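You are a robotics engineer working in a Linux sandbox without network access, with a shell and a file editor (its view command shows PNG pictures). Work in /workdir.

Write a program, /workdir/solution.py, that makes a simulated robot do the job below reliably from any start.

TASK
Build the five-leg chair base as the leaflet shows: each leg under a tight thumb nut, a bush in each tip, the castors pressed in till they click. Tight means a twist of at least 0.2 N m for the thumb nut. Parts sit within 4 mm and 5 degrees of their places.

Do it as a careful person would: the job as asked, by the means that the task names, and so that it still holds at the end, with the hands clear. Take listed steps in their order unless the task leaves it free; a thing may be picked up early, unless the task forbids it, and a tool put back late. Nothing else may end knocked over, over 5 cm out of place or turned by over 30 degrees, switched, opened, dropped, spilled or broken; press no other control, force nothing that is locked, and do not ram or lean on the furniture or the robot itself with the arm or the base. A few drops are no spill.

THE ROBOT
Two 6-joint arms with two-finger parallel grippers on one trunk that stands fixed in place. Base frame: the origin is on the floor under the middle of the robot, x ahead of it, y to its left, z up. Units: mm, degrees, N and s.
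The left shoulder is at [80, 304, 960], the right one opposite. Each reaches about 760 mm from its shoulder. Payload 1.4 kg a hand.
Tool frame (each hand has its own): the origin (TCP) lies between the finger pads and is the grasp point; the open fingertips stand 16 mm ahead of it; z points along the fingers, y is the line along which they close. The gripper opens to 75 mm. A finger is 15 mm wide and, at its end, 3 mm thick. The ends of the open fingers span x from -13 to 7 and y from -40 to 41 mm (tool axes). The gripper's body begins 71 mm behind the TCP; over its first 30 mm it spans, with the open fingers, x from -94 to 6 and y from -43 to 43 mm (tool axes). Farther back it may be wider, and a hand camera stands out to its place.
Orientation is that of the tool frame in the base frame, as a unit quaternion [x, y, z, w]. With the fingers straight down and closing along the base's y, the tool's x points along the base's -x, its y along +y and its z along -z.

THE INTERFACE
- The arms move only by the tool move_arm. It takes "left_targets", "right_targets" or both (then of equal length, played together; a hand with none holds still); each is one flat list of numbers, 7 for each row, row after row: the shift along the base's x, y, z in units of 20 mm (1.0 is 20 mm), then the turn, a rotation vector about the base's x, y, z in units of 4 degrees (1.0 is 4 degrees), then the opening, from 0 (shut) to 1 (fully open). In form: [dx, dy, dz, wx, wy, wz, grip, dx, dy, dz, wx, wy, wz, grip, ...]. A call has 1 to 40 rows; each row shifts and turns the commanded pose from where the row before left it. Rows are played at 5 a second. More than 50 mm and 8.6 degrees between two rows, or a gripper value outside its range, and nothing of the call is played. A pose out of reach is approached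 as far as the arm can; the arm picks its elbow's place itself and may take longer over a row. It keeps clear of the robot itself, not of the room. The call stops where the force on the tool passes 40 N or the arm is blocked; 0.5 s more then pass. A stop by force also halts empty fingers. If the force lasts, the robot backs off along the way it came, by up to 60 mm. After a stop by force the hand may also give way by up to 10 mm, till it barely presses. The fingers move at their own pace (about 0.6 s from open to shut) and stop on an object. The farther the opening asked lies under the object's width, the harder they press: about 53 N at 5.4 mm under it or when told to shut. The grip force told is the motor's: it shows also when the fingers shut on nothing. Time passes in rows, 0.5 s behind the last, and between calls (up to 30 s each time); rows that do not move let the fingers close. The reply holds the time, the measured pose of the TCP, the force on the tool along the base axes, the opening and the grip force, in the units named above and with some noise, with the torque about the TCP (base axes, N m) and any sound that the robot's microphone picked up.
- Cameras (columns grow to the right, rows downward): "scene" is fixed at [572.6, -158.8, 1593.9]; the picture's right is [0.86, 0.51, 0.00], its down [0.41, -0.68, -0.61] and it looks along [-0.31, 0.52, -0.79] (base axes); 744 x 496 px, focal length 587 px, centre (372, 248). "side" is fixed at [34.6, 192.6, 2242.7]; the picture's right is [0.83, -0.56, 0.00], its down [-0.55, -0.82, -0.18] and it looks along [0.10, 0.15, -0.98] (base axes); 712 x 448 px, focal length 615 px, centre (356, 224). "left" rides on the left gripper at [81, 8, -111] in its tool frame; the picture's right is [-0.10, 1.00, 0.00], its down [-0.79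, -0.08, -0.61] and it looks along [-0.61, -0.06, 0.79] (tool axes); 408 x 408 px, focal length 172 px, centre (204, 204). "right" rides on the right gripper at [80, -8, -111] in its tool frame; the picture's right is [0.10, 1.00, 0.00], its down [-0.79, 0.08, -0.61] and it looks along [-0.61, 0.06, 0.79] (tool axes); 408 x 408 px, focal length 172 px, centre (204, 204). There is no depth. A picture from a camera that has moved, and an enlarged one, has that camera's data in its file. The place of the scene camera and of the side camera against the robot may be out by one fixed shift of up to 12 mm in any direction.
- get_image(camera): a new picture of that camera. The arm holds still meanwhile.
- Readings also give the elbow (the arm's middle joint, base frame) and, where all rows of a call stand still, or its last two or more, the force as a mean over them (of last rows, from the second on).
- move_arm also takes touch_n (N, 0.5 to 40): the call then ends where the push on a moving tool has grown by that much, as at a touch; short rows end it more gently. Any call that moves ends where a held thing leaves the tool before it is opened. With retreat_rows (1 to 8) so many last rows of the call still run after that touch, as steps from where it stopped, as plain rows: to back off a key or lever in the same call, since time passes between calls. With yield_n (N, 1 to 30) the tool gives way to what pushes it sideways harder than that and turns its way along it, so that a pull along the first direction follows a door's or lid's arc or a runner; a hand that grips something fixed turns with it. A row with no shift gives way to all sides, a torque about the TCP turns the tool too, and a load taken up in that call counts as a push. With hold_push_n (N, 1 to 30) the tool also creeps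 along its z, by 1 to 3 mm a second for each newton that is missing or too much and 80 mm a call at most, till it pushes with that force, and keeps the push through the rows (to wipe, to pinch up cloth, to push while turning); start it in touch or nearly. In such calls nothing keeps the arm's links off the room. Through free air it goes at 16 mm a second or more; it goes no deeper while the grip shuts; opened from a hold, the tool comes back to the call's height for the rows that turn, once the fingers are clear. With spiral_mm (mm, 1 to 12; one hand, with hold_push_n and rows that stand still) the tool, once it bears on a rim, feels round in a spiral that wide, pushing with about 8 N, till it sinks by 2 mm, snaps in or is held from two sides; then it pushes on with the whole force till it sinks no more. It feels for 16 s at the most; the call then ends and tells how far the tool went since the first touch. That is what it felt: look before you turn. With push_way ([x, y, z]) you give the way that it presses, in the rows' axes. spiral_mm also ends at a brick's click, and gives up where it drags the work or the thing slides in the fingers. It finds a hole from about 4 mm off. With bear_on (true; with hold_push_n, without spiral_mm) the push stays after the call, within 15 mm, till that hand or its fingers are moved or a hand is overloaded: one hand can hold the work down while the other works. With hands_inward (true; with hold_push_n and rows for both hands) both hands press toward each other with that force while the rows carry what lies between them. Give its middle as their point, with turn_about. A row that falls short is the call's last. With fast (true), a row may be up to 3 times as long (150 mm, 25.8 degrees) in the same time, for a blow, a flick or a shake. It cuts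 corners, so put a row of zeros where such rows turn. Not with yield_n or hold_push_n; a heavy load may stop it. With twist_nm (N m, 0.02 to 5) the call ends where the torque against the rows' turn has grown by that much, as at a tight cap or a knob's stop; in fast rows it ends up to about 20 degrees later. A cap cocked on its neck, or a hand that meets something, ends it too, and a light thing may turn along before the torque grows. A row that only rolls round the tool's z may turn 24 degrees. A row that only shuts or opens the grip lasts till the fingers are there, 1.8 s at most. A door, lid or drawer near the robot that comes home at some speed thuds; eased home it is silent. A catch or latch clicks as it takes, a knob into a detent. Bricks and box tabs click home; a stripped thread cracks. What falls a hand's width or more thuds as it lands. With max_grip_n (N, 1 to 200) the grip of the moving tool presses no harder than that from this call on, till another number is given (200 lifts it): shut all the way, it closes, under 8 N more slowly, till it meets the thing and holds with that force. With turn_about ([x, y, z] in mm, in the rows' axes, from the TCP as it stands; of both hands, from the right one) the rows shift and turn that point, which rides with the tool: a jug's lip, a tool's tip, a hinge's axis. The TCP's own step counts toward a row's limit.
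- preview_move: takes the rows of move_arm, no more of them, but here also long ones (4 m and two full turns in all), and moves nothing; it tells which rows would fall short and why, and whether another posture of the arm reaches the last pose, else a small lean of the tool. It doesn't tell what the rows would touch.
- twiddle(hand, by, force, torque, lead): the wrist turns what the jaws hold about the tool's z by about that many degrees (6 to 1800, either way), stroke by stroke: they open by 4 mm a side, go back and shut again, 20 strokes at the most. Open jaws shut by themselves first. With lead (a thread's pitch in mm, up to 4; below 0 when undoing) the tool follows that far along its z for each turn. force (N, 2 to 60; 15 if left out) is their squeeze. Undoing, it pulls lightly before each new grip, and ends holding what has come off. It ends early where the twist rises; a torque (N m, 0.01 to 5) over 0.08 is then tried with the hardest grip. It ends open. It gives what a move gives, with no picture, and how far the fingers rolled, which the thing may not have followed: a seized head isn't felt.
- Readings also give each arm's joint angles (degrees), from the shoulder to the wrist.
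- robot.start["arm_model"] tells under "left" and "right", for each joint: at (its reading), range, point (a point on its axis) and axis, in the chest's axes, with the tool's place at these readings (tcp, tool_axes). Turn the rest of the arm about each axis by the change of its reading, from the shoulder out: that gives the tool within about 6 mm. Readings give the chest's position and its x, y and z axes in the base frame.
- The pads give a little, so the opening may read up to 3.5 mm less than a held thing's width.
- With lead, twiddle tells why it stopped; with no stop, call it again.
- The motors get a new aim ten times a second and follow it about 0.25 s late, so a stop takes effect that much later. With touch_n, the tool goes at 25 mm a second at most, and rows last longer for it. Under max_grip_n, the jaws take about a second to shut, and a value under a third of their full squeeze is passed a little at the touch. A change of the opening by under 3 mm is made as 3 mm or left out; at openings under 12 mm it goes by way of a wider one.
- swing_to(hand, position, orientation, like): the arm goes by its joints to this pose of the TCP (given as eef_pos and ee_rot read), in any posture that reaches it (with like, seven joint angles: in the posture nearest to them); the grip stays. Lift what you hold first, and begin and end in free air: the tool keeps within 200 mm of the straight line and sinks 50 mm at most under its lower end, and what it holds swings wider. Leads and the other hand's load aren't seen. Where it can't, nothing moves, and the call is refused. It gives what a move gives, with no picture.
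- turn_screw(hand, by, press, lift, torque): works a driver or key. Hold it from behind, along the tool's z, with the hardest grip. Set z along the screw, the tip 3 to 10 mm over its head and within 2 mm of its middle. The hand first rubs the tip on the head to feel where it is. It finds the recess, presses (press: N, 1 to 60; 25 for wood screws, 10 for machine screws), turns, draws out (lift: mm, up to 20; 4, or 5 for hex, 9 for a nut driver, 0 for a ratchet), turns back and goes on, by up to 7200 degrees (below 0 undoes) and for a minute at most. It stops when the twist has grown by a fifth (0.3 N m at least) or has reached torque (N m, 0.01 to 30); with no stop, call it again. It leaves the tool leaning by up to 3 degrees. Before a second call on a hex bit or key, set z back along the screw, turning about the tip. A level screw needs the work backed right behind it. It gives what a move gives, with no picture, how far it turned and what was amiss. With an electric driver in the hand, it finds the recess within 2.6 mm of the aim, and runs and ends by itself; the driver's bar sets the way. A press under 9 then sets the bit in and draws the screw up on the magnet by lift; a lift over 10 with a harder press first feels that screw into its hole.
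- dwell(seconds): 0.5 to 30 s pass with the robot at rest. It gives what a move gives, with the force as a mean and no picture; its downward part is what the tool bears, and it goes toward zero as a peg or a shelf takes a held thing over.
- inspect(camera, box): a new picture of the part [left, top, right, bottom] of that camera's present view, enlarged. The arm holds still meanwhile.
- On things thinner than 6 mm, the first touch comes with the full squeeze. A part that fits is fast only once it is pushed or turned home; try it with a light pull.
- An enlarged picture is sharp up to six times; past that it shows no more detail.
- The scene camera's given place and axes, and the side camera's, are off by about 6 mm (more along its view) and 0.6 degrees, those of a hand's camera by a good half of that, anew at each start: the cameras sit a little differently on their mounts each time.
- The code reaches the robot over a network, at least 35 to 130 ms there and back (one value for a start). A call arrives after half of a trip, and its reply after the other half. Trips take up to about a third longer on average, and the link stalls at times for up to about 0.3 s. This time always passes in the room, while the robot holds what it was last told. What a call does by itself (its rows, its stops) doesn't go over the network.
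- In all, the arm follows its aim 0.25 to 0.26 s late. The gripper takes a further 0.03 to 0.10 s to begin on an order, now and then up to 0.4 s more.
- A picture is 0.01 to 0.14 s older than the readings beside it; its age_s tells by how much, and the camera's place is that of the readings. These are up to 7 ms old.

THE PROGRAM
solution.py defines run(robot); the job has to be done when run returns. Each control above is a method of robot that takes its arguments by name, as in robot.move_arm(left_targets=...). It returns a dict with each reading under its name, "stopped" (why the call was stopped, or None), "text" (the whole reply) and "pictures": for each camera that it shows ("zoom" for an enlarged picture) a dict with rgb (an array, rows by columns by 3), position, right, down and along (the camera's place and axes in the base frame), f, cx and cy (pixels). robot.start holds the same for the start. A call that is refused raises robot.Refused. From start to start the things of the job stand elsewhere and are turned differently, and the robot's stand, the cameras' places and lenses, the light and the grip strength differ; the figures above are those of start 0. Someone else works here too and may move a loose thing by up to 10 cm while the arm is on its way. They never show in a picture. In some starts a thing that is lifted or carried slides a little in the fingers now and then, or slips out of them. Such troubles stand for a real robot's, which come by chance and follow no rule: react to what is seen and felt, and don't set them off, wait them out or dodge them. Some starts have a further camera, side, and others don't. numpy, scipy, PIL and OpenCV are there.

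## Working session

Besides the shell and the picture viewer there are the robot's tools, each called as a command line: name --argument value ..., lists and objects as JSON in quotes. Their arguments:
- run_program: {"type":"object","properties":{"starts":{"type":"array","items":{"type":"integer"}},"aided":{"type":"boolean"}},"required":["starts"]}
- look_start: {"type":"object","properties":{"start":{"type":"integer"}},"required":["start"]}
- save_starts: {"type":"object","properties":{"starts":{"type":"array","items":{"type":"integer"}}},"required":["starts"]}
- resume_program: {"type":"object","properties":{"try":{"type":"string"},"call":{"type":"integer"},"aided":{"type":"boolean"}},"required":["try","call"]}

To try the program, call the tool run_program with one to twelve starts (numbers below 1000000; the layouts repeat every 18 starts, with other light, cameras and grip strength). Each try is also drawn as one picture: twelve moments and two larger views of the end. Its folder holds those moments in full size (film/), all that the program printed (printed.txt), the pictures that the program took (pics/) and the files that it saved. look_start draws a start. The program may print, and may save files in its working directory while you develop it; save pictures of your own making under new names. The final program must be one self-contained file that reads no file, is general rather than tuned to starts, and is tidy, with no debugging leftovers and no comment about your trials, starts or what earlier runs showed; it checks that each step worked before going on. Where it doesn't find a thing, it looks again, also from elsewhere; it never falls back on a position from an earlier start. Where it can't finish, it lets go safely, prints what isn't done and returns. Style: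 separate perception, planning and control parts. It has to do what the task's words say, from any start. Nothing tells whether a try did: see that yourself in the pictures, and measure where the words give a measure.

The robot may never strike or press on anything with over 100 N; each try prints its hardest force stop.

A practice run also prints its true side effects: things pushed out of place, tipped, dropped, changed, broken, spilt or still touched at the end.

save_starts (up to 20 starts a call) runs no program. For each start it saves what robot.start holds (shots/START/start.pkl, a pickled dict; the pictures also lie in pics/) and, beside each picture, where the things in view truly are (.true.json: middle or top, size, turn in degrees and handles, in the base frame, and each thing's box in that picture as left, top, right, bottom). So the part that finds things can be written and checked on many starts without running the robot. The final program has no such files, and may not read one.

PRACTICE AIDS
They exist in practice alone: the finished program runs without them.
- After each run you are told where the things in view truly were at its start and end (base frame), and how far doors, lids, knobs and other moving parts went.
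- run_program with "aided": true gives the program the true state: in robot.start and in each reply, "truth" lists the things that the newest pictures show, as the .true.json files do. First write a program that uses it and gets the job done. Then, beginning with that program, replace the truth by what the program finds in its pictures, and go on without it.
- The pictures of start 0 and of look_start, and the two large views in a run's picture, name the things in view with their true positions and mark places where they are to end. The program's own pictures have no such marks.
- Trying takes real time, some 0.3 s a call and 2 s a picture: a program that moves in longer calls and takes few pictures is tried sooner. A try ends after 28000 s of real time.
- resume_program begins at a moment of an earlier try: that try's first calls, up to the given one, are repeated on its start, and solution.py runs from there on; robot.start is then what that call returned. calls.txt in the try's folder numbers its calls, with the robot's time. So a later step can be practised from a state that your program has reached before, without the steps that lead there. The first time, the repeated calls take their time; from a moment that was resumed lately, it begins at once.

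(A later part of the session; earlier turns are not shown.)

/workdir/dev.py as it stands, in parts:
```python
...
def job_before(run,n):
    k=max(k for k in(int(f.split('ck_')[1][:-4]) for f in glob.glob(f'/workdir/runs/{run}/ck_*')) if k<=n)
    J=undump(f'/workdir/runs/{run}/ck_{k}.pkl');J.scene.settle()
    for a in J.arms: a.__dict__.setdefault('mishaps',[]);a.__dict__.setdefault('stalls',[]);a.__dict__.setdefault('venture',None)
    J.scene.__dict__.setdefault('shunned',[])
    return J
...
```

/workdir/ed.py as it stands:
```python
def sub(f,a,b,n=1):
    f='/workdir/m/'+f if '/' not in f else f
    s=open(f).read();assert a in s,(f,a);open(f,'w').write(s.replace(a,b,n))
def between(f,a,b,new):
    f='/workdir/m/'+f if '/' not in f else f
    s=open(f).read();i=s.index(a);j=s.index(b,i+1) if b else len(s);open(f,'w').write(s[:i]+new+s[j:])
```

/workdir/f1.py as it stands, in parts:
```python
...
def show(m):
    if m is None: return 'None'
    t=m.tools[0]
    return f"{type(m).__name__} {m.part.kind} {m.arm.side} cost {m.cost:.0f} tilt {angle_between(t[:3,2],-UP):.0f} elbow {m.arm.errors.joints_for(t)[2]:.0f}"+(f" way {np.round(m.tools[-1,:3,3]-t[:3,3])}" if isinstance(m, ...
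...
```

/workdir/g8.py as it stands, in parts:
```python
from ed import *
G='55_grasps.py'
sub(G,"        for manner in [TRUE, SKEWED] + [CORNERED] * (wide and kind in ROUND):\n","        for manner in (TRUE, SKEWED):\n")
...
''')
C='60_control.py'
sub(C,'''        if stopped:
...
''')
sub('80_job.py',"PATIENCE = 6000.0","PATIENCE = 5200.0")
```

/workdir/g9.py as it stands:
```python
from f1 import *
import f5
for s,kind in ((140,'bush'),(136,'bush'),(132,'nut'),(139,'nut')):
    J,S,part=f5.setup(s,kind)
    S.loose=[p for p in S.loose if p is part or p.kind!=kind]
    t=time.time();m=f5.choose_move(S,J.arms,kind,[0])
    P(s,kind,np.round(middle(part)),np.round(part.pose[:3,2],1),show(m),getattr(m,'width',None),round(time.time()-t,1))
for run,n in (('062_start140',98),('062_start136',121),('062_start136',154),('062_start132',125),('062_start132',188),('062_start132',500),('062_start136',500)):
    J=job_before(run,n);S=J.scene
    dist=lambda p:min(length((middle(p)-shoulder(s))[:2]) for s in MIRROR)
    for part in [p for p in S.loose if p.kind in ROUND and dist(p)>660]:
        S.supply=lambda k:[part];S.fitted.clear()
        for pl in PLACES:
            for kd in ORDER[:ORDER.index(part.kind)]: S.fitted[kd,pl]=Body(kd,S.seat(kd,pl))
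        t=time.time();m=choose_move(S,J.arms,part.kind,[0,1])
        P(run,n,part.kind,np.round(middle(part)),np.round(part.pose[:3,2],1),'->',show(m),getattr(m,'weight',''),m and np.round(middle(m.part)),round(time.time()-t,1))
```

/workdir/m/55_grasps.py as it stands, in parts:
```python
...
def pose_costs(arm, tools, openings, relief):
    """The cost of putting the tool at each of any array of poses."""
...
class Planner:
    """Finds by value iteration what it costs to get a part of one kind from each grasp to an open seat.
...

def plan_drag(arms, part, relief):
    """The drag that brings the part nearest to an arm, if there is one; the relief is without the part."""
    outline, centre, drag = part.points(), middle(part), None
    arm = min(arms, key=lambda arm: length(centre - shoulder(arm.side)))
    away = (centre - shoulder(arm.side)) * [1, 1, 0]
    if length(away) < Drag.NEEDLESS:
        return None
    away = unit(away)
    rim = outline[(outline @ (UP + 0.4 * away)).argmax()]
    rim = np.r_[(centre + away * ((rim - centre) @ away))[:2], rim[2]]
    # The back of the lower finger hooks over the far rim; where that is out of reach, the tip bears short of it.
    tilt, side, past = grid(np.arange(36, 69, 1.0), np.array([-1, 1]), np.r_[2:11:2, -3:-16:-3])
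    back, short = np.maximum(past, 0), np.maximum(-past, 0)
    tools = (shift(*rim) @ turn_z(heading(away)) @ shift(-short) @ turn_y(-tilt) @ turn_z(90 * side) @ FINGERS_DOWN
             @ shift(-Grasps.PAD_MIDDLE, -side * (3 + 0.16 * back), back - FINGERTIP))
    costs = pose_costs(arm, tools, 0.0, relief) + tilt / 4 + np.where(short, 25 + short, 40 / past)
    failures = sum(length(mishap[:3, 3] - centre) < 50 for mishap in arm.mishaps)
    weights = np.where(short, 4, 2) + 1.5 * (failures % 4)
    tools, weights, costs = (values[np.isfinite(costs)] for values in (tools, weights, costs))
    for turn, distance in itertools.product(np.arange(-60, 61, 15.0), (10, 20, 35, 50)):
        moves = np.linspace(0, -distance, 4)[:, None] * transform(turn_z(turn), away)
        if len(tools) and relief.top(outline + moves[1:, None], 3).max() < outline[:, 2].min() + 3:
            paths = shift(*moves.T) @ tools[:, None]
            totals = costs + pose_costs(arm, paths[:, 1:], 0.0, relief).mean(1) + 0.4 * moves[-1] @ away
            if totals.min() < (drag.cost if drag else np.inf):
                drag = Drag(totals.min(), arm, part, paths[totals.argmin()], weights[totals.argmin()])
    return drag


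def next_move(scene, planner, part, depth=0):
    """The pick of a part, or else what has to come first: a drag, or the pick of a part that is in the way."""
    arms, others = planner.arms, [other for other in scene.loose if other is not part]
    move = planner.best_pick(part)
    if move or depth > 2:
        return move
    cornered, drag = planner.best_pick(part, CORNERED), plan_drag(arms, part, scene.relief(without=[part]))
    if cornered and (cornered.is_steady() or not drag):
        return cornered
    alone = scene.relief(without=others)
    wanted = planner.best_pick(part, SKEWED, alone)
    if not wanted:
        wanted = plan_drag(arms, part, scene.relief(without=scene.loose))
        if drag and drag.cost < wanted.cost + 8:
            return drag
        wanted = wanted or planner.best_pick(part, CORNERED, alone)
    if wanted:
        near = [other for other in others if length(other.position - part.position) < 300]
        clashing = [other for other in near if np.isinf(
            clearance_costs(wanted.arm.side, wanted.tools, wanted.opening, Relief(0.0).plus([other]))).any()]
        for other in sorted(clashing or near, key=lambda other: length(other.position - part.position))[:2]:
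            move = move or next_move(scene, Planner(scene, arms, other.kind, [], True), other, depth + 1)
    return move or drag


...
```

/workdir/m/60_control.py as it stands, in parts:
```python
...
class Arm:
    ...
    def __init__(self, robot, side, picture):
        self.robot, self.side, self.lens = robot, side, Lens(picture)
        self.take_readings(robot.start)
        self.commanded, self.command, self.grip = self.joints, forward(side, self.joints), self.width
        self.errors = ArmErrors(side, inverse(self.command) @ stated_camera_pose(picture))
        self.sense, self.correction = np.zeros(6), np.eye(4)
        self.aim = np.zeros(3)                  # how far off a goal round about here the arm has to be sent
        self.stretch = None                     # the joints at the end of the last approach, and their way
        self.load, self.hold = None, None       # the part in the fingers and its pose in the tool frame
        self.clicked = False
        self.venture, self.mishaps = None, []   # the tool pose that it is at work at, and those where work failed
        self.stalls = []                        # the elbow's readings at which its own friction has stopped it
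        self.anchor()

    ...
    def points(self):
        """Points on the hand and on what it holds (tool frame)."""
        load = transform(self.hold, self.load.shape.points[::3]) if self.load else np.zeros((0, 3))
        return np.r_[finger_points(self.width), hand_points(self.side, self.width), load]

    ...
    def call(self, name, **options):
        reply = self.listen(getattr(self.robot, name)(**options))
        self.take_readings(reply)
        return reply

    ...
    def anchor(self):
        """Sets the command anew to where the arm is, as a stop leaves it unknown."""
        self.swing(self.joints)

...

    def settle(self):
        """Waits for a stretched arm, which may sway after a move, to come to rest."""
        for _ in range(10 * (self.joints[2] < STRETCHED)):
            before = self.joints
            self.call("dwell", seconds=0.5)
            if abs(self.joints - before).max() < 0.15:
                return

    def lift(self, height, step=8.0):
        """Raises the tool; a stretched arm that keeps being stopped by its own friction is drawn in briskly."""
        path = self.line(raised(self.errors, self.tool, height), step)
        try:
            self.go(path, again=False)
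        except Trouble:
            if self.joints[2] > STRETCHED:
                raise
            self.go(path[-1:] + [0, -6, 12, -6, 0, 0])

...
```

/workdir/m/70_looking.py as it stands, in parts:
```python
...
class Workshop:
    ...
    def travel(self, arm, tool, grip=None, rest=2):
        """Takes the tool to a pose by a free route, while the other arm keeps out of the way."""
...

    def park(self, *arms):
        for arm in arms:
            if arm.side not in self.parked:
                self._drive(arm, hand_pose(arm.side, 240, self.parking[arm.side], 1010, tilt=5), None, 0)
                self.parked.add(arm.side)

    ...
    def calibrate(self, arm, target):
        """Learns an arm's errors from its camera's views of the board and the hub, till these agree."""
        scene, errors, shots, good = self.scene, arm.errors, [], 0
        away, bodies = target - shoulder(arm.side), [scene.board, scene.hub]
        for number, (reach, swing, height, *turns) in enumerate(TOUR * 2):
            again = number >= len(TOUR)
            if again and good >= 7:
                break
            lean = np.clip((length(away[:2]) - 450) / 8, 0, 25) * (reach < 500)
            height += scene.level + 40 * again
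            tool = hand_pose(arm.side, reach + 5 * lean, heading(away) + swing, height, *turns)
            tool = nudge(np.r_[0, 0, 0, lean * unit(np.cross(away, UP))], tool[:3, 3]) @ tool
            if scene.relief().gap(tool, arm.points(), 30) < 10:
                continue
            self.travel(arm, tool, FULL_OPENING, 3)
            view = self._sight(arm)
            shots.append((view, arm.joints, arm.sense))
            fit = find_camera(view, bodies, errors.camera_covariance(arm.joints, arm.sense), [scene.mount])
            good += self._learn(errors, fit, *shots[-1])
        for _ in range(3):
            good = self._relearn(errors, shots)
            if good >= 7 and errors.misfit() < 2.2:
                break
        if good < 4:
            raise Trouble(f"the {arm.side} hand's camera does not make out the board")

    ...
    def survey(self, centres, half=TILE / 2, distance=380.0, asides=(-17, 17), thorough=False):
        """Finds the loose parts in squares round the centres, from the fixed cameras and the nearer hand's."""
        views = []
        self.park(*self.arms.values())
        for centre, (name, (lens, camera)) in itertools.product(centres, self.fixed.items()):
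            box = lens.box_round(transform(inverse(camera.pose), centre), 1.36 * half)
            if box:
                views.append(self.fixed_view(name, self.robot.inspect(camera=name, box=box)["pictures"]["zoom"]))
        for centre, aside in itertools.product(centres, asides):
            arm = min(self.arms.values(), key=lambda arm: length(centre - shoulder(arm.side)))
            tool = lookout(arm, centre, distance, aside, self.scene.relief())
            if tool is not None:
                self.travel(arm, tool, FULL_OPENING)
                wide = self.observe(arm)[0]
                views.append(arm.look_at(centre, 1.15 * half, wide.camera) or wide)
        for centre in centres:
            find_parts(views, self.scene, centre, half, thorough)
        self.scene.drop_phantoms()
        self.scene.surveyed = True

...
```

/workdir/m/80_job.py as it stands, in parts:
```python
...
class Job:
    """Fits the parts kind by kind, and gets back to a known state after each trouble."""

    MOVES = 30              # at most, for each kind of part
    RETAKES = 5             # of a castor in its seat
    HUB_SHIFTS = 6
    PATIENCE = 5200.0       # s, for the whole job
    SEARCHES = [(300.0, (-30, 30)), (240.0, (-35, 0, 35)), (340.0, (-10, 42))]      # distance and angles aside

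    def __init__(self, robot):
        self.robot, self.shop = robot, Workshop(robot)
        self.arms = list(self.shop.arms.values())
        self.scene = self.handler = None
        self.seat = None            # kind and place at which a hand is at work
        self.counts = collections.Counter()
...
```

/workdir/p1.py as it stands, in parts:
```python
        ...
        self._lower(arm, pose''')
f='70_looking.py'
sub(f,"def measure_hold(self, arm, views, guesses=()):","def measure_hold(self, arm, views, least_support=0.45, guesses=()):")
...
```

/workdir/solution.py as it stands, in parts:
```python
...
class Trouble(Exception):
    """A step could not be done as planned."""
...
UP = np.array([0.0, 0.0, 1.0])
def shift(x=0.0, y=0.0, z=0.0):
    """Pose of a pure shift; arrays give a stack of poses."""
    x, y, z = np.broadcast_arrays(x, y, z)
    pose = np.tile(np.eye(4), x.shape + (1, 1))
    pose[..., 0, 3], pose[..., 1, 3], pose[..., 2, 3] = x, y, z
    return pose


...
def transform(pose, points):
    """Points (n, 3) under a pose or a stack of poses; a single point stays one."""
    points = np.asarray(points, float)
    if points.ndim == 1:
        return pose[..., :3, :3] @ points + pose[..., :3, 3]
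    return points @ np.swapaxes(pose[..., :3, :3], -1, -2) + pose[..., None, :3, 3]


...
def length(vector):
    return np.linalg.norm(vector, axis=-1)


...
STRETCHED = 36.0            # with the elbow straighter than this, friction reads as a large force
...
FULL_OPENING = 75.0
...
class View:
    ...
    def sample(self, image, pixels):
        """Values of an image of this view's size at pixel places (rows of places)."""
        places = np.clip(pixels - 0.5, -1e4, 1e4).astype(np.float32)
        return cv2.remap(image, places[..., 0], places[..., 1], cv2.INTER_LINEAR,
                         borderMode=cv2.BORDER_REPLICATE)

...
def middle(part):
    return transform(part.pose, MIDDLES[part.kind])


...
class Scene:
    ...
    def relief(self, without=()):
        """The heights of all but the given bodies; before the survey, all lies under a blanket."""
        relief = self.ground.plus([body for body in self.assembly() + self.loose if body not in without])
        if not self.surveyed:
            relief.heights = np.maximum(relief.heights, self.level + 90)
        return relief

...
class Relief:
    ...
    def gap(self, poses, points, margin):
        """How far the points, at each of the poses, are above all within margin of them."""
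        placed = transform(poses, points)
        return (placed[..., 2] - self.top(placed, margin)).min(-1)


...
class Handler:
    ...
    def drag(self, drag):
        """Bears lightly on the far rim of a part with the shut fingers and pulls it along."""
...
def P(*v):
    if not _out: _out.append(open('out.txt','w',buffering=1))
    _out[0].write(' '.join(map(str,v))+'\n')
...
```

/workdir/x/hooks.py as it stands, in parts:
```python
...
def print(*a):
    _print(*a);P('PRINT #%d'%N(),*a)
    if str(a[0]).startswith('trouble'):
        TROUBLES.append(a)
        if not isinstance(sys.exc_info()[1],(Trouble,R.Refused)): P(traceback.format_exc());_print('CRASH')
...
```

```bash
cd /workdir; cat > h4.py <<'EOF'
from ed import *
G='55_grasps.py';C='60_control.py'
between(C,'''    def settle(self):''','''    def lift(self''','''    def settle(self):
        """Waits for a stretched arm, which may sway after a move, to come to rest."""
        if self.joints[2] > STRETCHED:
            return
        for _ in range(10):
            before = self.joints
            if self.call("dwell", seconds=0.5)["stopped"]:
                break
            if abs(self.joints - before).max() < 0.15:
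                return
        self.anchor()
        self.stalls.append(min(self.joints[2], 31) - 3)
        raise Trouble(f"the {self.side} arm does not come to rest")

''')
sub(C,"the elbow's readings at which its own friction has stopped it","the elbow's readings at which the arm has stalled or swayed")
sub(G,'''    failures = sum(length(mishap[:3, 3] - centre) < 50 for mishap in arm.mishaps)
    weights = np.where(short, 4, 2) + 1.5 * (failures % 4)
''','''    weights = np.where(short, 4, 2) + 1.5 * (failures_at(arm, part) % 3)
''')
sub(G,'''def plan_drag(arms''','''def failures_at(arm, part):
    return sum(length(mishap[:3, 3] - middle(part)) < 50 for mishap in arm.mishaps)


def plan_drag(arms''')
sub(G,"np.arange(-60, 61, 15.0), (10, 20, 35, 50))","np.arange(-75, 76, 15.0), (10, 20, 35, 50))")
sub(G,'''            paths = shift(*moves.T) @ tools[:, None]
            totals = costs + pose_costs(arm, paths[:, 1:], 0.0, relief).mean(1) + 0.4 * moves[-1] @ away
''','''            behind = 6 * np.sin(np.radians(turn)) * np.cross(UP, away)
            paths = shift(*(behind + moves).T) @ tools[:, None]
            totals = costs + pose_costs(arm, paths, 0.0, relief).mean(1) + 0.4 * moves[-1] @ away + (turn / 35) ** 2
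''')
sub(G,"        if drag and drag.cost < wanted.cost + 8:\n","        if drag and drag.cost < wanted.cost + (2 if failures_at(drag.arm, part) else 8):\n")
EOF
python h4.py; python build.py; awk 'length>120' solution.py; python g9.py; python - <<'EOF'
from f1 import *
for run,n,xy in (('063_start132',102,(735,-46)),('063_start140',107,(720,-18)),('063_start140',72,(729,-6))):
    J=job_before(run,n);S=J.scene
    part=min(S.loose,key=lambda p:length(middle(p)[:2]-xy))
    m=next_move(S,Planner(S,J.arms,part.kind,[],True),part);P(run,n,show(m),np.round(middle(m.part)),np.round(transform(m.tools[0],16*UP)-middle(m.part)))
EOF
```

```text
140 bush [720. -31. 753.] [ 0.9 -0.4  0.2] Pick bush right cost 54 tilt 52 elbow 31 24.1 6.3
136 bush [ 718. -106.  743.] [ 0. -0. -1.] Pick bush right cost 55 tilt 50 elbow 33 16.7 5.9
132 nut [695. -64. 747.] [ 0. -0. -1.] Pick nut right cost 72 tilt 50 elbow 46 26.2 7.9
139 nut [710. -69. 754.] [0. 0. 1.] Pick nut right cost 44 tilt 50 elbow 35 26.2 7.7
062_start140 98 bush [756. -65. 760.] [0. 0. 1.] -> Pick bush right cost 47 tilt 60 elbow 40  [756. -65. 760.] 7.3
062_start140 98 bush [733.  -1. 753.] [ 1.  -0.1  0.2] -> Drag bush right cost 21 tilt 59 elbow 41 way [ -5. -50.   0.] 2.0 [733.  -1. 753.] 8.5
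062_start136 121 nut [695.  17. 760.] [0. 0. 1.] -> Pick nut left cost 18 tilt 50 elbow 48  [695.  17. 760.] 1.1
062_start136 121 bush [765. -83. 759.] [0. 0. 1.] -> Drag bush right cost 56 tilt 59 elbow 35 way [-23. -44.   0.] 4.0 [765. -83. 759.] 6.3
062_start136 154 nut [696.  17. 760.] [0. 0. 1.] -> Pick nut left cost 18 tilt 50 elbow 48  [696.  17. 760.] 1.0
062_start136 154 bush [782. -89. 753.] [ 0.9 -0.3  0.2] -> Drag bush right cost 53 tilt 61 elbow 35 way [-24. -44.   0.] 5.5 [782. -89. 753.] 5.8
062_start132 125 nut [735. -46. 753.] [0. 0. 1.] -> Drag nut right cost 60 tilt 59 elbow 35 way [-35.  -3.   0.] 4.0 [735. -46. 753.] 9.8
062_start132 188 nut [737. -51. 755.] [-0.9  0.4  0.1] -> Pick bush right cost 11 tilt 40 elbow 54  [ 646. -159.  770.] 11.8
062_start132 500 nut [737. -51. 755.] [-0.9  0.4  0.1] -> Pick castor right cost 4 tilt 38 elbow 87  [ 558. -140.  807.] 10.7
062_start136 500 nut [695.  17. 760.] [0. 0. 1.] -> Pick nut left cost 17 tilt 50 elbow 48  [695.  17. 760.] 1.0
062_start136 500 bush [781. -94. 753.] [ 0.9 -0.4  0.2] -> Drag bush right cost 61 tilt 61 elbow 33 way [-35. -36.   0.] 4.0 [781. -94. 753.] 5.6
063_start132 102 Pick bush right cost 11 tilt 40 elbow 54 [ 646. -159.  770.] [ 2.  2. -6.]
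063_start140 107 Pick bush left cost 47 tilt 53 elbow 27 [720. -18. 753.] [ 4. -0.  0.]
063_start140 72 Drag bush right cost 20 tilt 61 elbow 44 way [ -5. -50.   0.] [729.  -6. 753.] [10.  8. 11.]
```

```bash
cd /workdir; cat > h5.py <<'EOF'
from ed import *
K='70_looking.py'
sub(K,'''            if scene.relief().gap(tool, arm.points(), 30) < 10:
                continue
            self.travel(arm, tool, FULL_OPENING, 3)
            view''','''            if scene.relief().gap(tool, arm.points(), 30) < 10 or not self._gets_to(arm, tool, 3):
                continue
            view''')
sub(K,'''            if tool is not None:
                self.travel(arm, tool, FULL_OPENING)
                wide =''','''            if tool is not None and self._gets_to(arm, tool):
                wide =''')
sub(K,'''    def park(self, *arms):''','''    def _gets_to(self, arm, tool, rest=2):
        """Takes the open hand to a pose for a look that can be done without, and tells whether it got there."""
        try:
            self.travel(arm, tool, FULL_OPENING, rest)
        except Trouble as trouble:
            print(f"a look is left out: {trouble}")
            return False
        return True

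    def park(self, *arms):''')
sub('80_job.py',"PATIENCE = 5200.0","PATIENCE = 4700.0")
EOF
python h5.py; python build.py; awk 'length>120' solution.py; python -m pyflakes solution.py 2>&1 | head; grep -n "open(\|pickle\|/workdir" solution.py; rm -rf m_064; cp -r m m_064; cp solution.py v/solution_064.py; diff m_060/60_control.py m/60_control.py; diff m_060/80_job.py m/80_job.py; diff m_060/75_skills.py m/75_skills.py; grep -h "ended\|gave up" runs/060_*/printed.txt; for d in runs/060_*; do echo $d $(tail -1 $d/calls.txt); done; python -c "
import random;print(sorted(random.Random(1229).sample(range(144,162),9)))"
```

```text
python3.13: No module named pyflakes
34c34
<         self.stalls = []                        # the elbow's readings at which its own friction has stopped it
---
>         self.stalls = []                        # the elbow's readings at which the arm has stalled or swayed
142c142,146
<         self.commanded, ease = self.joints, within_limits(self.joints + self.BIAS)
---
>         self.swing(self.joints)
> 
>     def swing(self, joints):
>         """Has the robot take the joints to these readings by a way of its own, if it will."""
>         self.commanded, ease = self.joints, within_limits(joints + self.BIAS)
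147c151
<                       like=np.insert(self.joints, 2, 0).tolist())
---
>                       like=np.insert(joints, 2, 0).tolist())
174c178,192
<         return None
---
>         return self.settle() if rest else None
> 
>     def settle(self):
>         """Waits for a stretched arm, which may sway after a move, to come to rest."""
>         if self.joints[2] > STRETCHED:
>             return
>         for _ in range(10):
>             before = self.joints
>             if self.call("dwell", seconds=0.5)["stopped"]:
>                 break
>             if abs(self.joints - before).max() < 0.15:
>                 return
>         self.anchor()
>         self.stalls.append(min(self.joints[2], 31) - 3)
>         raise Trouble(f"the {self.side} arm does not come to rest")
184a203,211
> 
>     def break_free(self):
>         """Raises a hand that will not go straight up: by the shoulder alone, or else toward an easy posture."""
>         pace = np.degrees(50 / length((self.tool[:3, 3] - shoulder(self.side))[:2]))
>         goal = within_limits(self.joints - [0, pace, 0, 0, 0, 0])
>         try:
>             self.go(joint_line(self.joints, goal, 2))
>         except Trouble:
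>             self.swing(np.r_[goal[:2], 0.85 * goal[2:] + 0.15 * np.array([100, 30, 90, 0])])
13c13
<     PATIENCE = 6000.0       # s, for the whole job
---
>     PATIENCE = 4700.0       # s, for the whole job
127c127
<         for _ in range(4):
---
>         for number in range(6):
129c129
<                 self.clear_hands()
---
>                 self.clear_hands(anyhow=number > 1)
141c141
<     def clear_hands(self):
---
>     def clear_hands(self, anyhow):
144c144
<                 self.handler.get_clear(arm)
---
>                 self.handler.get_clear(arm, anyhow)
150c150
<                 self.clear_hands()
---
>                 self.clear_hands(anyhow=True)
57c57,58
<     def put_down(self, arm, pose):
---
>     def put_down(self, arm, pose, anyhow=False):
>         """Sets the part down in a pose; anyhow, it is also let go where it meets something short of that."""
65,66c66,68
<         arm.lower(pose @ inverse(arm.hold), transform(arm.hold, MIDDLES[part.kind]))
<         self.scene.shunned.pop()
---
>         with contextlib.suppress(Trouble if anyhow else ()):
>             arm.lower(pose @ inverse(arm.hold), transform(arm.hold, MIDDLES[part.kind]))
>             self.scene.shunned.pop()
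73c75
<     def get_clear(self, arm):
---
>     def get_clear(self, arm, anyhow):
81c83,86
<         arm.lift(max(self.scene.level + 110 - arm.tool[2, 3], 30))
---
>         try:
>             arm.lift(max(self.scene.level + 110 - arm.tool[2, 3], 30))
>         except Trouble:
>             arm.break_free()
84c89
<             self.put_down(arm, self._way_down(arm))
---
>             self.put_down(arm, self._way_down(arm), anyhow)
gave up: the hands do not get clear
gave up: the hands do not get clear
runs/060_start126 1218 2632.3 s move_arm
runs/060_start128 1340 3009.3 s move_arm
runs/060_start132 2028 4276.7 s move_arm
runs/060_start134 1398 2982.6 s move_arm
runs/060_start136 1889 3985.1 s move_arm
runs/060_start139 1916 4070.1 s move_arm
runs/060_start140 1507 3308.8 s swing_to
runs/060_start142 1269 2934.0 s move_arm
runs/060_start143 1191 2574.4 s move_arm
[145, 146, 147, 148, 149, 156, 157, 160, 161]
```

run_program --starts '[145,146,147,148,149,156,157,160,161]'

```text
start 145: the program ran to its end; ended at 3020 s after 1385 calls; force stops 0; side effects: none; picture: runs/064_start145/film.png
truly, at the start (base frame, mm): base hub middle [490.0, 200.0, 779.0], turned -90.0 degrees; base leg middle [345.0, 544.0, 760.0], turned -90.0 degrees; castor bush middle [294.0, -105.0, 760.0], turned -20.0 degrees; base leg middle [405.0, 527.0, 760.0], turned 91.0 degrees; castor bush middle [468.0, -72.0, 760.0], turned -31.0 degrees; base leg middle [473.0, 544.0, 760.0], turned -90.0 degrees; castor bush middle [357.0, -100.0, 760.0], turned -84.0 degrees; base leg middle [537.0, 544.0, 760.0], turned -90.0 degrees; castor bush middle [710.0, -40.0, 750.0], turned -120.0 degrees; base leg middle [601.0, 544.0, 760.0], turned -90.0 degrees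; castor bush middle [633.0, -75.0, 760.0], turned -15.0 degrees; thumb nut middle [325.0, -50.0, 757.0], turned -90.0 degrees; braked castor middle [337.0, -162.0, 783.0], turned -85.0 degrees; thumb nut middle [413.0, -45.0, 757.0], turned -100.0 degrees; braked castor middle [416.0, -180.0, 788.0], turned 0.0 degrees; thumb nut middle [488.0, -131.0, 757.0], turned -124.0 degrees
truly, at the end (base frame, mm): base hub middle [427.0, 240.0, 779.0], turned -90.0 degrees; base leg middle [321.0, 240.0, 786.0], turned 180.0 degrees; castor bush middle [252.0, 240.0, 792.0], turned -108.0 degrees; base leg middle [404.0, 353.0, 786.0], turned 107.0 degrees; castor bush middle [380.0, 61.0, 792.0], turned -180.0 degrees; base leg middle [402.0, 126.0, 786.0], turned -109.0 degrees; castor bush middle [383.0, 419.0, 792.0], turned -36.0 degrees; base leg middle [536.0, 309.0, 786.0], turned 36.0 degrees; castor bush middle [592.0, 129.0, 792.0], turned -117.0 degrees; base leg middle [536.0, 169.0, 786.0], turned -36.0 degrees; castor bush middle [592.0, 349.0, 792.0], turned 1.0 degrees; thumb nut middle [487.0, 205.0, 805.0], turned -65.0 degrees; braked castor middle [376.0, 48.0, 818.0], turned -108.0 degrees; thumb nut middle [422.0, 295.0, 805.0], turned -65.0 degrees; braked castor middle [603.0, 357.0, 818.0], turned 35.0 degrees; thumb nut middle [487.0, 274.0, 805.0], turned -162.0 degrees
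trouble at 1121 s: the nut is not where it was
trouble at 2221 s: the bush is not where it was
trouble at 2258 s: the bush is not where it was
trouble at 2295 s: the bush is not where it was

start 146: the program ran to its end; ended at 3492 s after 1628 calls; force stops 0; side effects: none; picture: runs/064_start146/film.png
truly, at the start (base frame, mm): base hub middle [490.0, 200.0, 779.0], turned -90.0 degrees; base leg middle [345.0, 544.0, 760.0], turned -90.0 degrees; castor bush middle [303.0, -97.0, 760.0], turned -64.0 degrees; base leg middle [409.0, 544.0, 760.0], turned -90.0 degrees; castor bush middle [442.0, -122.0, 760.0], turned 122.0 degrees; base leg middle [473.0, 544.0, 760.0], turned -90.0 degrees; castor bush middle [483.0, -99.0, 760.0], turned -1.0 degrees; base leg middle [537.0, 544.0, 760.0], turned -90.0 degrees; castor bush middle [721.0, -126.0, 751.0], turned -5.0 degrees; base leg middle [619.0, 524.0, 760.0], turned -79.0 degrees; castor bush middle [659.0, -113.0, 760.0], turned 157.0 degrees; thumb nut middle [343.0, -41.0, 757.0], turned 128.0 degrees; braked castor middle [263.0, -369.0, 762.0], turned 173.0 degrees; thumb nut middle [408.0, -38.0, 757.0], turned -60.0 degrees; braked castor middle [416.0, -180.0, 788.0], turned 0.0 degrees; thumb nut middle [502.0, -26.0, 757.0], turned -1.0 degrees
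truly, at the end (base frame, mm): base hub middle [448.0, 254.0, 779.0], turned -89.0 degrees; base leg middle [425.0, 141.0, 786.0], turned -107.0 degrees; castor bush middle [399.0, 432.0, 792.0], turned 11.0 degrees; base leg middle [341.0, 253.0, 786.0], turned -179.0 degrees; base leg middle [422.0, 367.0, 786.0], turned 109.0 degrees; base leg middle [556.0, 325.0, 786.0], turned 36.0 degrees; castor bush middle [613.0, 146.0, 792.0], turned 36.0 degrees; base leg middle [558.0, 186.0, 786.0], turned -36.0 degrees; castor bush middle [612.0, 366.0, 792.0], turned 90.0 degrees; thumb nut middle [442.0, 309.0, 805.0], turned 1.0 degrees; braked castor middle [259.0, 252.0, 818.0], turned -177.0 degrees; thumb nut middle [508.0, 221.0, 805.0], turned 150.0 degrees; braked castor middle [401.0, 62.0, 818.0], turned -107.0 degrees; thumb nut middle [507.0, 289.0, 805.0], turned 99.0 degrees; braked castor middle [623.0, 374.0, 818.0], turned 37.0 degrees; thumb nut middle [403.0, 253.0, 805.0], turned -34.0 degrees
trouble at 2006 s: the hand met something on its way down
trouble at 2456 s: the castor slipped out of the fingers
trouble at 2511 s: the castor is not where it was
trouble at 2564 s: the castor is not where it was
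trouble at 2797 s: the castor is not where it was
trouble at 2851 s: the castor is not where it was
trouble at 2922 s: the castor is not where it was
trouble at 2976 s: the castor is not where it was
trouble at 3249 s: the hand met something on its way down

start 147: the program ran to its end; ended at 2743 s after 1256 calls; force stops 0; side effects: none; picture: runs/064_start147/film.png
truly, at the start (base frame, mm): base hub middle [490.0, 200.0, 779.0], turned -90.0 degrees; base leg middle [345.0, 544.0, 760.0], turned -90.0 degrees; castor bush middle [325.0, -110.0, 760.0], turned -90.0 degrees; base leg middle [409.0, 544.0, 760.0], turned -90.0 degrees; castor bush middle [401.0, -110.0, 760.0], turned -90.0 degrees; base leg middle [473.0, 544.0, 760.0], turned -90.0 degrees; castor bush middle [465.0, -94.0, 760.0], turned 167.0 degrees; base leg middle [537.0, 544.0, 760.0], turned -90.0 degrees; castor bush middle [672.0, -89.0, 760.0], turned 146.0 degrees; base leg middle [601.0, 544.0, 760.0], turned -90.0 degrees; castor bush middle [756.0, -71.0, 751.0], turned -50.0 degrees; thumb nut middle [345.0, -52.0, 757.0], turned 162.0 degrees; braked castor middle [364.0, -258.0, 765.0], turned 160.0 degrees; thumb nut middle [403.0, -30.0, 757.0], turned 166.0 degrees; braked castor middle [416.0, -180.0, 788.0], turned 0.0 degrees; thumb nut middle [477.0, -50.0, 757.0], turned -90.0 degrees
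truly, at the end (base frame, mm): base hub middle [440.0, 256.0, 779.0], turned -89.0 degrees; base leg middle [418.0, 143.0, 786.0], turned -107.0 degrees; castor bush middle [392.0, 434.0, 792.0], turned 1.0 degrees; base leg middle [334.0, 255.0, 786.0], turned -179.0 degrees; castor bush middle [397.0, 77.0, 792.0], turned 73.0 degrees; base leg middle [548.0, 327.0, 786.0], turned 36.0 degrees; castor bush middle [265.0, 254.0, 792.0], turned 80.0 degrees; base leg middle [414.0, 369.0, 786.0], turned 109.0 degrees; castor bush middle [604.0, 368.0, 792.0], turned 162.0 degrees; base leg middle [550.0, 187.0, 786.0], turned -36.0 degrees; castor bush middle [606.0, 147.0, 792.0], turned 1.0 degrees; thumb nut middle [499.0, 291.0, 805.0], turned -163.0 degrees; braked castor middle [617.0, 139.0, 818.0], turned -36.0 degrees; thumb nut middle [500.0, 223.0, 805.0], turned -166.0 degrees; braked castor middle [393.0, 64.0, 818.0], turned -109.0 degrees; thumb nut middle [434.0, 312.0, 805.0], turned -82.0 degrees
trouble at 1569 s: the nut is not where it was

start 148: the program ran to its end; ended at 3177 s after 1449 calls; force stops 0; side effects: none; picture: runs/064_start148/film.png
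truly, at the start (base frame, mm): base hub middle [490.0, 200.0, 779.0], turned -90.0 degrees; base leg middle [345.0, 544.0, 760.0], turned -90.0 degrees; castor bush middle [325.0, -110.0, 760.0], turned -90.0 degrees; base leg middle [409.0, 544.0, 760.0], turned -90.0 degrees; castor bush middle [374.0, -96.0, 760.0], turned 12.0 degrees; base leg middle [473.0, 544.0, 760.0], turned -90.0 degrees; castor bush middle [483.0, -130.0, 760.0], turned -59.0 degrees; base leg middle [537.0, 544.0, 760.0], turned -90.0 degrees; castor bush middle [548.0, -25.0, 760.0], turned 98.0 degrees; base leg middle [601.0, 544.0, 760.0], turned -90.0 degrees; castor bush middle [636.0, -29.0, 760.0], turned 71.0 degrees; thumb nut middle [325.0, -50.0, 757.0], turned -90.0 degrees; braked castor middle [340.0, -180.0, 788.0], turned 0.0 degrees; thumb nut middle [379.0, -38.0, 757.0], turned 83.0 degrees; braked castor middle [447.0, -213.0, 777.0], turned 40.0 degrees; thumb nut middle [477.0, -50.0, 757.0], turned -90.0 degrees
truly, at the end (base frame, mm): base hub middle [446.0, 250.0, 779.0], turned -90.0 degrees; base leg middle [555.0, 180.0, 786.0], turned -36.0 degrees; castor bush middle [401.0, 428.0, 792.0], turned -144.0 degrees; base leg middle [422.0, 363.0, 786.0], turned 108.0 degrees; castor bush middle [399.0, 71.0, 792.0], turned -144.0 degrees; base leg middle [340.0, 251.0, 786.0], turned 179.0 degrees; castor bush middle [610.0, 360.0, 792.0], turned 21.0 degrees; base leg middle [421.0, 136.0, 786.0], turned -108.0 degrees; castor bush middle [271.0, 252.0, 792.0], turned -8.0 degrees; base leg middle [554.0, 319.0, 786.0], turned 36.0 degrees; castor bush middle [611.0, 139.0, 792.0], turned -159.0 degrees; thumb nut middle [505.0, 215.0, 805.0], turned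 -63.0 degrees; braked castor middle [621.0, 368.0, 818.0], turned 36.0 degrees; thumb nut middle [401.0, 250.0, 805.0], turned 179.0 degrees; braked castor middle [257.0, 252.0, 818.0], turned 178.0 degrees; thumb nut middle [506.0, 284.0, 805.0], turned -79.0 degrees
trouble at 370 s: the leg slipped out of the fingers
trouble at 608 s: the leg slipped out of the fingers
trouble at 661 s: the leg is not where it was
trouble at 1729 s: the nut did not follow the fingers
trouble at 1893 s: the nut did not follow the fingers
trouble at 1986 s: the nut did not stay where it was put

start 149: the program ran to its end; ended at 3814 s after 1844 calls; force stops 0; side effects: none; picture: runs/064_start149/film.png
truly, at the start (base frame, mm): base hub middle [490.0, 200.0, 779.0], turned -90.0 degrees; base leg middle [345.0, 544.0, 760.0], turned -90.0 degrees; castor bush middle [336.0, -27.0, 760.0], turned -3.0 degrees; base leg middle [409.0, 544.0, 760.0], turned -90.0 degrees; castor bush middle [360.0, -147.0, 760.0], turned 40.0 degrees; base leg middle [473.0, 544.0, 760.0], turned -90.0 degrees; castor bush middle [747.0, -195.0, 751.0], turned 67.0 degrees; base leg middle [537.0, 544.0, 760.0], turned -90.0 degrees; castor bush middle [536.0, -137.0, 760.0], turned 71.0 degrees; base leg middle [618.0, 499.0, 760.0], turned -94.0 degrees; castor bush middle [583.0, -44.0, 760.0], turned -148.0 degrees; thumb nut middle [293.0, -61.0, 757.0], turned -94.0 degrees; braked castor middle [433.0, -319.0, 762.0], turned -131.0 degrees; thumb nut middle [401.0, -50.0, 757.0], turned -90.0 degrees; braked castor middle [416.0, -180.0, 788.0], turned 0.0 degrees; thumb nut middle [477.0, -50.0, 757.0], turned -90.0 degrees
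truly, at the end (base frame, mm): base hub middle [434.0, 254.0, 779.0], turned -90.0 degrees; base leg middle [410.0, 141.0, 786.0], turned -108.0 degrees; castor bush middle [389.0, 433.0, 792.0], turned 118.0 degrees; base leg middle [329.0, 255.0, 786.0], turned 180.0 degrees; castor bush middle [600.0, 145.0, 792.0], turned 92.0 degrees; base leg middle [410.0, 367.0, 786.0], turned 108.0 degrees; castor bush middle [747.0, -195.0, 751.0], turned 67.0 degrees; base leg middle [544.0, 185.0, 786.0], turned -36.0 degrees; castor bush middle [260.0, 255.0, 792.0], turned 131.0 degrees; base leg middle [542.0, 324.0, 786.0], turned 36.0 degrees; castor bush middle [598.0, 364.0, 792.0], turned -102.0 degrees; braked castor middle [433.0, -319.0, 762.0], turned -131.0 degrees; thumb nut middle [494.0, 220.0, 805.0], turned 117.0 degrees; braked castor middle [610.0, 372.0, 818.0], turned 36.0 degrees; thumb nut middle [494.0, 288.0, 805.0], turned 52.0 degrees; braked castor middle [246.0, 255.0, 818.0], turned 180.0 degrees
trouble at 602 s: the nut slipped out of the fingers
not done: 1 of the 5 places lack their nut
not done: 1 of the 5 places lack their bush
not done: 1 of the 5 places lack their castor

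start 156: the program ran to its end; ended at 3178 s after 1443 calls; force stops 0; side effects: none; picture: runs/064_start156/film.png
truly, at the start (base frame, mm): base hub middle [480.0, 208.0, 779.0], turned -89.0 degrees; base leg middle [330.0, 550.0, 760.0], turned -89.0 degrees; castor bush middle [290.0, -96.0, 760.0], turned 39.0 degrees; base leg middle [397.0, 530.0, 760.0], turned -75.0 degrees; castor bush middle [378.0, -88.0, 760.0], turned -50.0 degrees; base leg middle [458.0, 552.0, 760.0], turned -89.0 degrees; castor bush middle [471.0, -102.0, 760.0], turned -89.0 degrees; base leg middle [522.0, 553.0, 760.0], turned -89.0 degrees; castor bush middle [663.0, -49.0, 760.0], turned -91.0 degrees; base leg middle [586.0, 554.0, 760.0], turned -89.0 degrees; castor bush middle [671.0, -83.0, 760.0], turned -38.0 degrees; thumb nut middle [299.0, -27.0, 757.0], turned -170.0 degrees; braked castor middle [331.0, -285.0, 762.0], turned -113.0 degrees; thumb nut middle [425.0, -121.0, 757.0], turned -66.0 degrees; braked castor middle [411.0, -173.0, 788.0], turned 1.0 degrees; thumb nut middle [391.0, -29.0, 757.0], turned -174.0 degrees
truly, at the end (base frame, mm): base hub middle [440.0, 242.0, 779.0], turned -91.0 degrees; base leg middle [416.0, 355.0, 786.0], turned 108.0 degrees; castor bush middle [264.0, 245.0, 792.0], turned -8.0 degrees; base leg middle [548.0, 310.0, 786.0], turned 35.0 degrees; castor bush middle [395.0, 420.0, 792.0], turned -2.0 degrees; base leg middle [333.0, 243.0, 786.0], turned 179.0 degrees; castor bush middle [393.0, 63.0, 792.0], turned -173.0 degrees; base leg middle [414.0, 129.0, 786.0], turned -109.0 degrees; castor bush middle [603.0, 129.0, 792.0], turned -55.0 degrees; base leg middle [548.0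, 170.0, 786.0], turned -37.0 degrees; castor bush middle [604.0, 350.0, 792.0], turned 149.0 degrees; thumb nut middle [435.0, 297.0, 805.0], turned -134.0 degrees; braked castor middle [614.0, 121.0, 818.0], turned -36.0 degrees; thumb nut middle [499.0, 275.0, 805.0], turned 93.0 degrees; braked castor middle [388.0, 50.0, 818.0], turned -108.0 degrees; thumb nut middle [499.0, 207.0, 805.0], turned -118.0 degrees
trouble at 620 s: the leg is not where it was
trouble at 1899 s: the hand met something on its way down
trouble at 1923 s: the hand met something on its way down
trouble at 1954 s: the hand met something on its way down

start 157: the program ran to its end; ended at 4728 s after 2261 calls; force stops 0; side effects: none; picture: runs/064_start157/film.png
truly, at the start (base frame, mm): base hub middle [490.0, 200.0, 779.0], turned -90.0 degrees; base leg middle [345.0, 544.0, 760.0], turned -90.0 degrees; castor bush middle [325.0, -110.0, 760.0], turned -90.0 degrees; base leg middle [409.0, 544.0, 760.0], turned -90.0 degrees; castor bush middle [434.0, -86.0, 760.0], turned 12.0 degrees; base leg middle [473.0, 544.0, 760.0], turned -90.0 degrees; castor bush middle [477.0, -110.0, 760.0], turned -90.0 degrees; base leg middle [537.0, 544.0, 760.0], turned -90.0 degrees; castor bush middle [714.0, -100.0, 750.0], turned 102.0 degrees; base leg middle [601.0, 544.0, 760.0], turned -90.0 degrees; castor bush middle [656.0, -73.0, 760.0], turned -178.0 degrees; thumb nut middle [305.0, -58.0, 757.0], turned 47.0 degrees; braked castor middle [327.0, -318.0, 762.0], turned -102.0 degrees; thumb nut middle [384.0, -39.0, 757.0], turned -130.0 degrees; braked castor middle [403.0, -158.0, 783.0], turned -106.0 degrees; thumb nut middle [505.0, -31.0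, 757.0], turned 71.0 degrees
truly, at the end (base frame, mm): base hub middle [424.0, 256.0, 779.0], turned -89.0 degrees; base leg middle [532.0, 328.0, 786.0], turned 37.0 degrees; castor bush middle [376.0, 434.0, 792.0], turned 154.0 degrees; base leg middle [404.0, 141.0, 786.0], turned -107.0 degrees; castor bush middle [249.0, 251.0, 792.0], turned -92.0 degrees; base leg middle [318.0, 253.0, 786.0], turned -179.0 degrees; castor bush middle [588.0, 370.0, 792.0], turned -26.0 degrees; base leg middle [398.0, 368.0, 786.0], turned 109.0 degrees; castor bush middle [340.0, 550.0, 760.0], turned -13.0 degrees; base leg middle [536.0, 188.0, 786.0], turned -34.0 degrees; castor bush middle [384.0, 75.0, 792.0], turned -17.0 degrees; thumb nut middle [483.0, 291.0, 805.0], turned -80.0 degrees; braked castor middle [327.0, -318.0, 762.0], turned -102.0 degrees; thumb nut middle [485.0, 223.0, 805.0], turned 83.0 degrees; braked castor middle [403.0, -156.0, 783.0], turned -106.0 degrees; thumb nut middle [421.0, 200.0, 805.0], turned -95.0 degrees
trouble at 324 s: the leg slipped out of the fingers
trouble at 720 s: the leg does not come up
trouble at 813 s: the leg did not stay where it was put
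trouble at 879 s: the leg is not where it was
trouble at 1151 s: the leg is not where it was
trouble at 1217 s: the leg is not where it was
trouble at 1291 s: the leg is not where it was
trouble at 1354 s: the leg did not stay where it was put
trouble at 3227 s: the bush does not find its way in
trouble at 3404 s: the bush does not find its way in
trouble at 3585 s: the bush does not find its way in
trouble at 3761 s: the bush does not find its way in
trouble at 3937 s: the bush does not find its way in
trouble at 4117 s: the bush does not find its way in
trouble at 4304 s: the bush does not find its way in
trouble at 4479 s: the bush does not find its way in
trouble at 4659 s: the bush does not find its way in
gave up: the job takes too long
not done: 1 of the 5 places lack their bush
not done: 5 of the 5 places lack their castor

start 160: the program ran to its end; ended at 2933 s after 1329 calls; force stops 0; side effects: none; picture: runs/064_start160/film.png
truly, at the start (base frame, mm): base hub middle [540.0, 150.0, 779.0], turned -90.0 degrees; base leg middle [395.0, 494.0, 760.0], turned -90.0 degrees; castor bush middle [375.0, -160.0, 760.0], turned -90.0 degrees; base leg middle [468.0, 473.0, 760.0], turned 95.0 degrees; castor bush middle [429.0, -142.0, 760.0], turned 43.0 degrees; base leg middle [523.0, 494.0, 760.0], turned -90.0 degrees; castor bush middle [530.0, -186.0, 760.0], turned 94.0 degrees; base leg middle [587.0, 494.0, 760.0], turned -90.0 degrees; castor bush middle [694.0, -83.0, 760.0], turned 91.0 degrees; base leg middle [651.0, 494.0, 760.0], turned -90.0 degrees; castor bush middle [653.0, -129.0, 760.0], turned 178.0 degrees; thumb nut middle [375.0, -100.0, 757.0], turned -90.0 degrees; braked castor middle [499.0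, -370.0, 762.0], turned -131.0 degrees; thumb nut middle [437.0, -80.0, 757.0], turned 22.0 degrees; braked castor middle [466.0, -230.0, 788.0], turned 0.0 degrees; thumb nut middle [517.0, -95.0, 757.0], turned -58.0 degrees
truly, at the end (base frame, mm): base hub middle [414.0, 209.0, 779.0], turned -90.0 degrees; base leg middle [388.0, 322.0, 786.0], turned 109.0 degrees; castor bush middle [366.0, 387.0, 792.0], turned -59.0 degrees; base leg middle [391.0, 96.0, 786.0], turned -108.0 degrees; castor bush middle [370.0, 31.0, 792.0], turned -18.0 degrees; base leg middle [521.0, 280.0, 786.0], turned 36.0 degrees; castor bush middle [239.0, 208.0, 792.0], turned -34.0 degrees; base leg middle [523.0, 139.0, 786.0], turned -36.0 degrees; castor bush middle [579.0, 99.0, 792.0], turned 108.0 degrees; base leg middle [307.0, 208.0, 786.0], turned -180.0 degrees; castor bush middle [577.0, 321.0, 792.0], turned -103.0 degrees; thumb nut middle [409.0, 154.0, 805.0], turned 135.0 degrees; braked castor middle [225.0, 208.0, 818.0], turned -180.0 degrees; thumb nut middle [368.0, 209.0, 805.0], turned -103.0 degrees; braked castor middle [366.0, 17.0, 818.0], turned -107.0 degrees; thumb nut middle [473.0, 244.0, 805.0], turned 177.0 degrees
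trouble at 378 s: the leg is not where it was
trouble at 509 s: the leg slipped out of the fingers
trouble at 1735 s: the nut slipped out of the fingers

start 161: the program ran to its end; ended at 2742 s after 1240 calls; force stops 0; side effects: none; picture: runs/064_start161/film.png
truly, at the start (base frame, mm): base hub middle [392.0, 252.0, 779.0], turned 3.0 degrees; base leg middle [295.0, 594.0, 760.0], turned -90.0 degrees; castor bush middle [242.0, -47.0, 760.0], turned -154.0 degrees; base leg middle [359.0, 594.0, 760.0], turned -90.0 degrees; castor bush middle [351.0, -60.0, 760.0], turned -90.0 degrees; base leg middle [415.0, 589.0, 760.0], turned 80.0 degrees; castor bush middle [439.0, -43.0, 760.0], turned 165.0 degrees; base leg middle [487.0, 594.0, 760.0], turned -90.0 degrees; castor bush middle [704.0, -16.0, 751.0], turned -106.0 degrees; base leg middle [551.0, 594.0, 760.0], turned -90.0 degrees; castor bush middle [548.0, -55.0, 760.0], turned 107.0 degrees; thumb nut middle [288.0, -3.0, 757.0], turned -16.0 degrees; braked castor middle [296.0, -225.0, 762.0], turned -118.0 degrees; thumb nut middle [375.0, 13.0, 757.0], turned -58.0 degrees; braked castor middle [366.0, -130.0, 788.0], turned 0.0 degrees; thumb nut middle [427.0, 0.0, 757.0], turned -90.0 degrees
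truly, at the end (base frame, mm): base hub middle [430.0, 243.0, 779.0], turned 1.0 degrees; base leg middle [318.0, 216.0, 786.0], turned -160.0 degrees; castor bush middle [253.0, 193.0, 792.0], turned 91.0 degrees; base leg middle [432.0, 137.0, 786.0], turned -89.0 degrees; base leg middle [497.0, 354.0, 786.0], turned 55.0 degrees; castor bush middle [434.0, 68.0, 792.0], turned 165.0 degrees; base leg middle [544.0, 222.0, 786.0], turned -16.0 degrees; castor bush middle [536.0, 410.0, 792.0], turned -89.0 degrees; base leg middle [357.0, 350.0, 786.0], turned 128.0 degrees; castor bush middle [610.0, 203.0, 792.0], turned 134.0 degrees; thumb nut middle [485.0, 239.0, 805.0], turned 15.0 degrees; braked castor middle [624.0, 199.0, 818.0], turned -17.0 degrees; thumb nut middle [431.0, 198.0, 805.0], turned 38.0 degrees; braked castor middle [544.0, 422.0, 818.0], turned 55.0 degrees; thumb nut middle [394.0, 302.0, 805.0], turned -78.0 degrees; braked castor middle [306.0, 416.0, 818.0], turned 127.0 degrees
trouble at 2078 s: the bush does not show in the fingers
trouble at 2578 s: the castor has slid in the fingers
```

```bash
cd /workdir; for d in runs/064_*; do echo == $d $(tail -1 $d/calls.txt); cat $d/printed.txt | cut -c1-170; done
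```

```text
== runs/064_start145 1385 3019.5 s move_arm
trouble at 1121 s: the nut is not where it was
trouble at 2221 s: the bush is not where it was
trouble at 2258 s: the bush is not where it was
trouble at 2295 s: the bush is not where it was
== runs/064_start146 1628 3491.6 s move_arm
trouble at 2006 s: the hand met something on its way down
trouble at 2456 s: the castor slipped out of the fingers
trouble at 2511 s: the castor is not where it was
trouble at 2564 s: the castor is not where it was
trouble at 2797 s: the castor is not where it was
trouble at 2851 s: the castor is not where it was
trouble at 2922 s: the castor is not where it was
trouble at 2976 s: the castor is not where it was
trouble at 3249 s: the hand met something on its way down
== runs/064_start147 1256 2743.4 s move_arm
trouble at 1569 s: the nut is not where it was
== runs/064_start148 1449 3176.7 s move_arm
trouble at 370 s: the leg slipped out of the fingers
trouble at 608 s: the leg slipped out of the fingers
trouble at 661 s: the leg is not where it was
trouble at 1729 s: the nut did not follow the fingers
trouble at 1893 s: the nut did not follow the fingers
trouble at 1986 s: the nut did not stay where it was put
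== runs/064_start149 1844 3813.6 s move_arm
trouble at 602 s: the nut slipped out of the fingers
not done: 1 of the 5 places lack their nut
not done: 1 of the 5 places lack their bush
not done: 1 of the 5 places lack their castor
== runs/064_start156 1443 3177.5 s move_arm
trouble at 620 s: the leg is not where it was
trouble at 1899 s: the hand met something on its way down
trouble at 1923 s: the hand met something on its way down
trouble at 1954 s: the hand met something on its way down
== runs/064_start157 2261 4727.8 s move_arm
trouble at 324 s: the leg slipped out of the fingers
trouble at 720 s: the leg does not come up
trouble at 813 s: the leg did not stay where it was put
trouble at 879 s: the leg is not where it was
trouble at 1151 s: the leg is not where it was
trouble at 1217 s: the leg is not where it was
trouble at 1291 s: the leg is not where it was
trouble at 1354 s: the leg did not stay where it was put
trouble at 3227 s: the bush does not find its way in
trouble at 3404 s: the bush does not find its way in
trouble at 3585 s: the bush does not find its way in
trouble at 3761 s: the bush does not find its way in
trouble at 3937 s: the bush does not find its way in
trouble at 4117 s: the bush does not find its way in
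trouble at 4304 s: the bush does not find its way in
trouble at 4479 s: the bush does not find its way in
trouble at 4659 s: the bush does not find its way in
gave up: the job takes too long
not done: 1 of the 5 places lack their bush
not done: 5 of the 5 places lack their castor
== runs/064_start160 1329 2932.7 s move_arm
trouble at 378 s: the leg is not where it was
trouble at 509 s: the leg slipped out of the fingers
trouble at 1735 s: the nut slipped out of the fingers
== runs/064_start161 1240 2742.3 s move_arm
trouble at 2078 s: the bush does not show in the fingers
trouble at 2578 s: the castor has slid in the fingers
```

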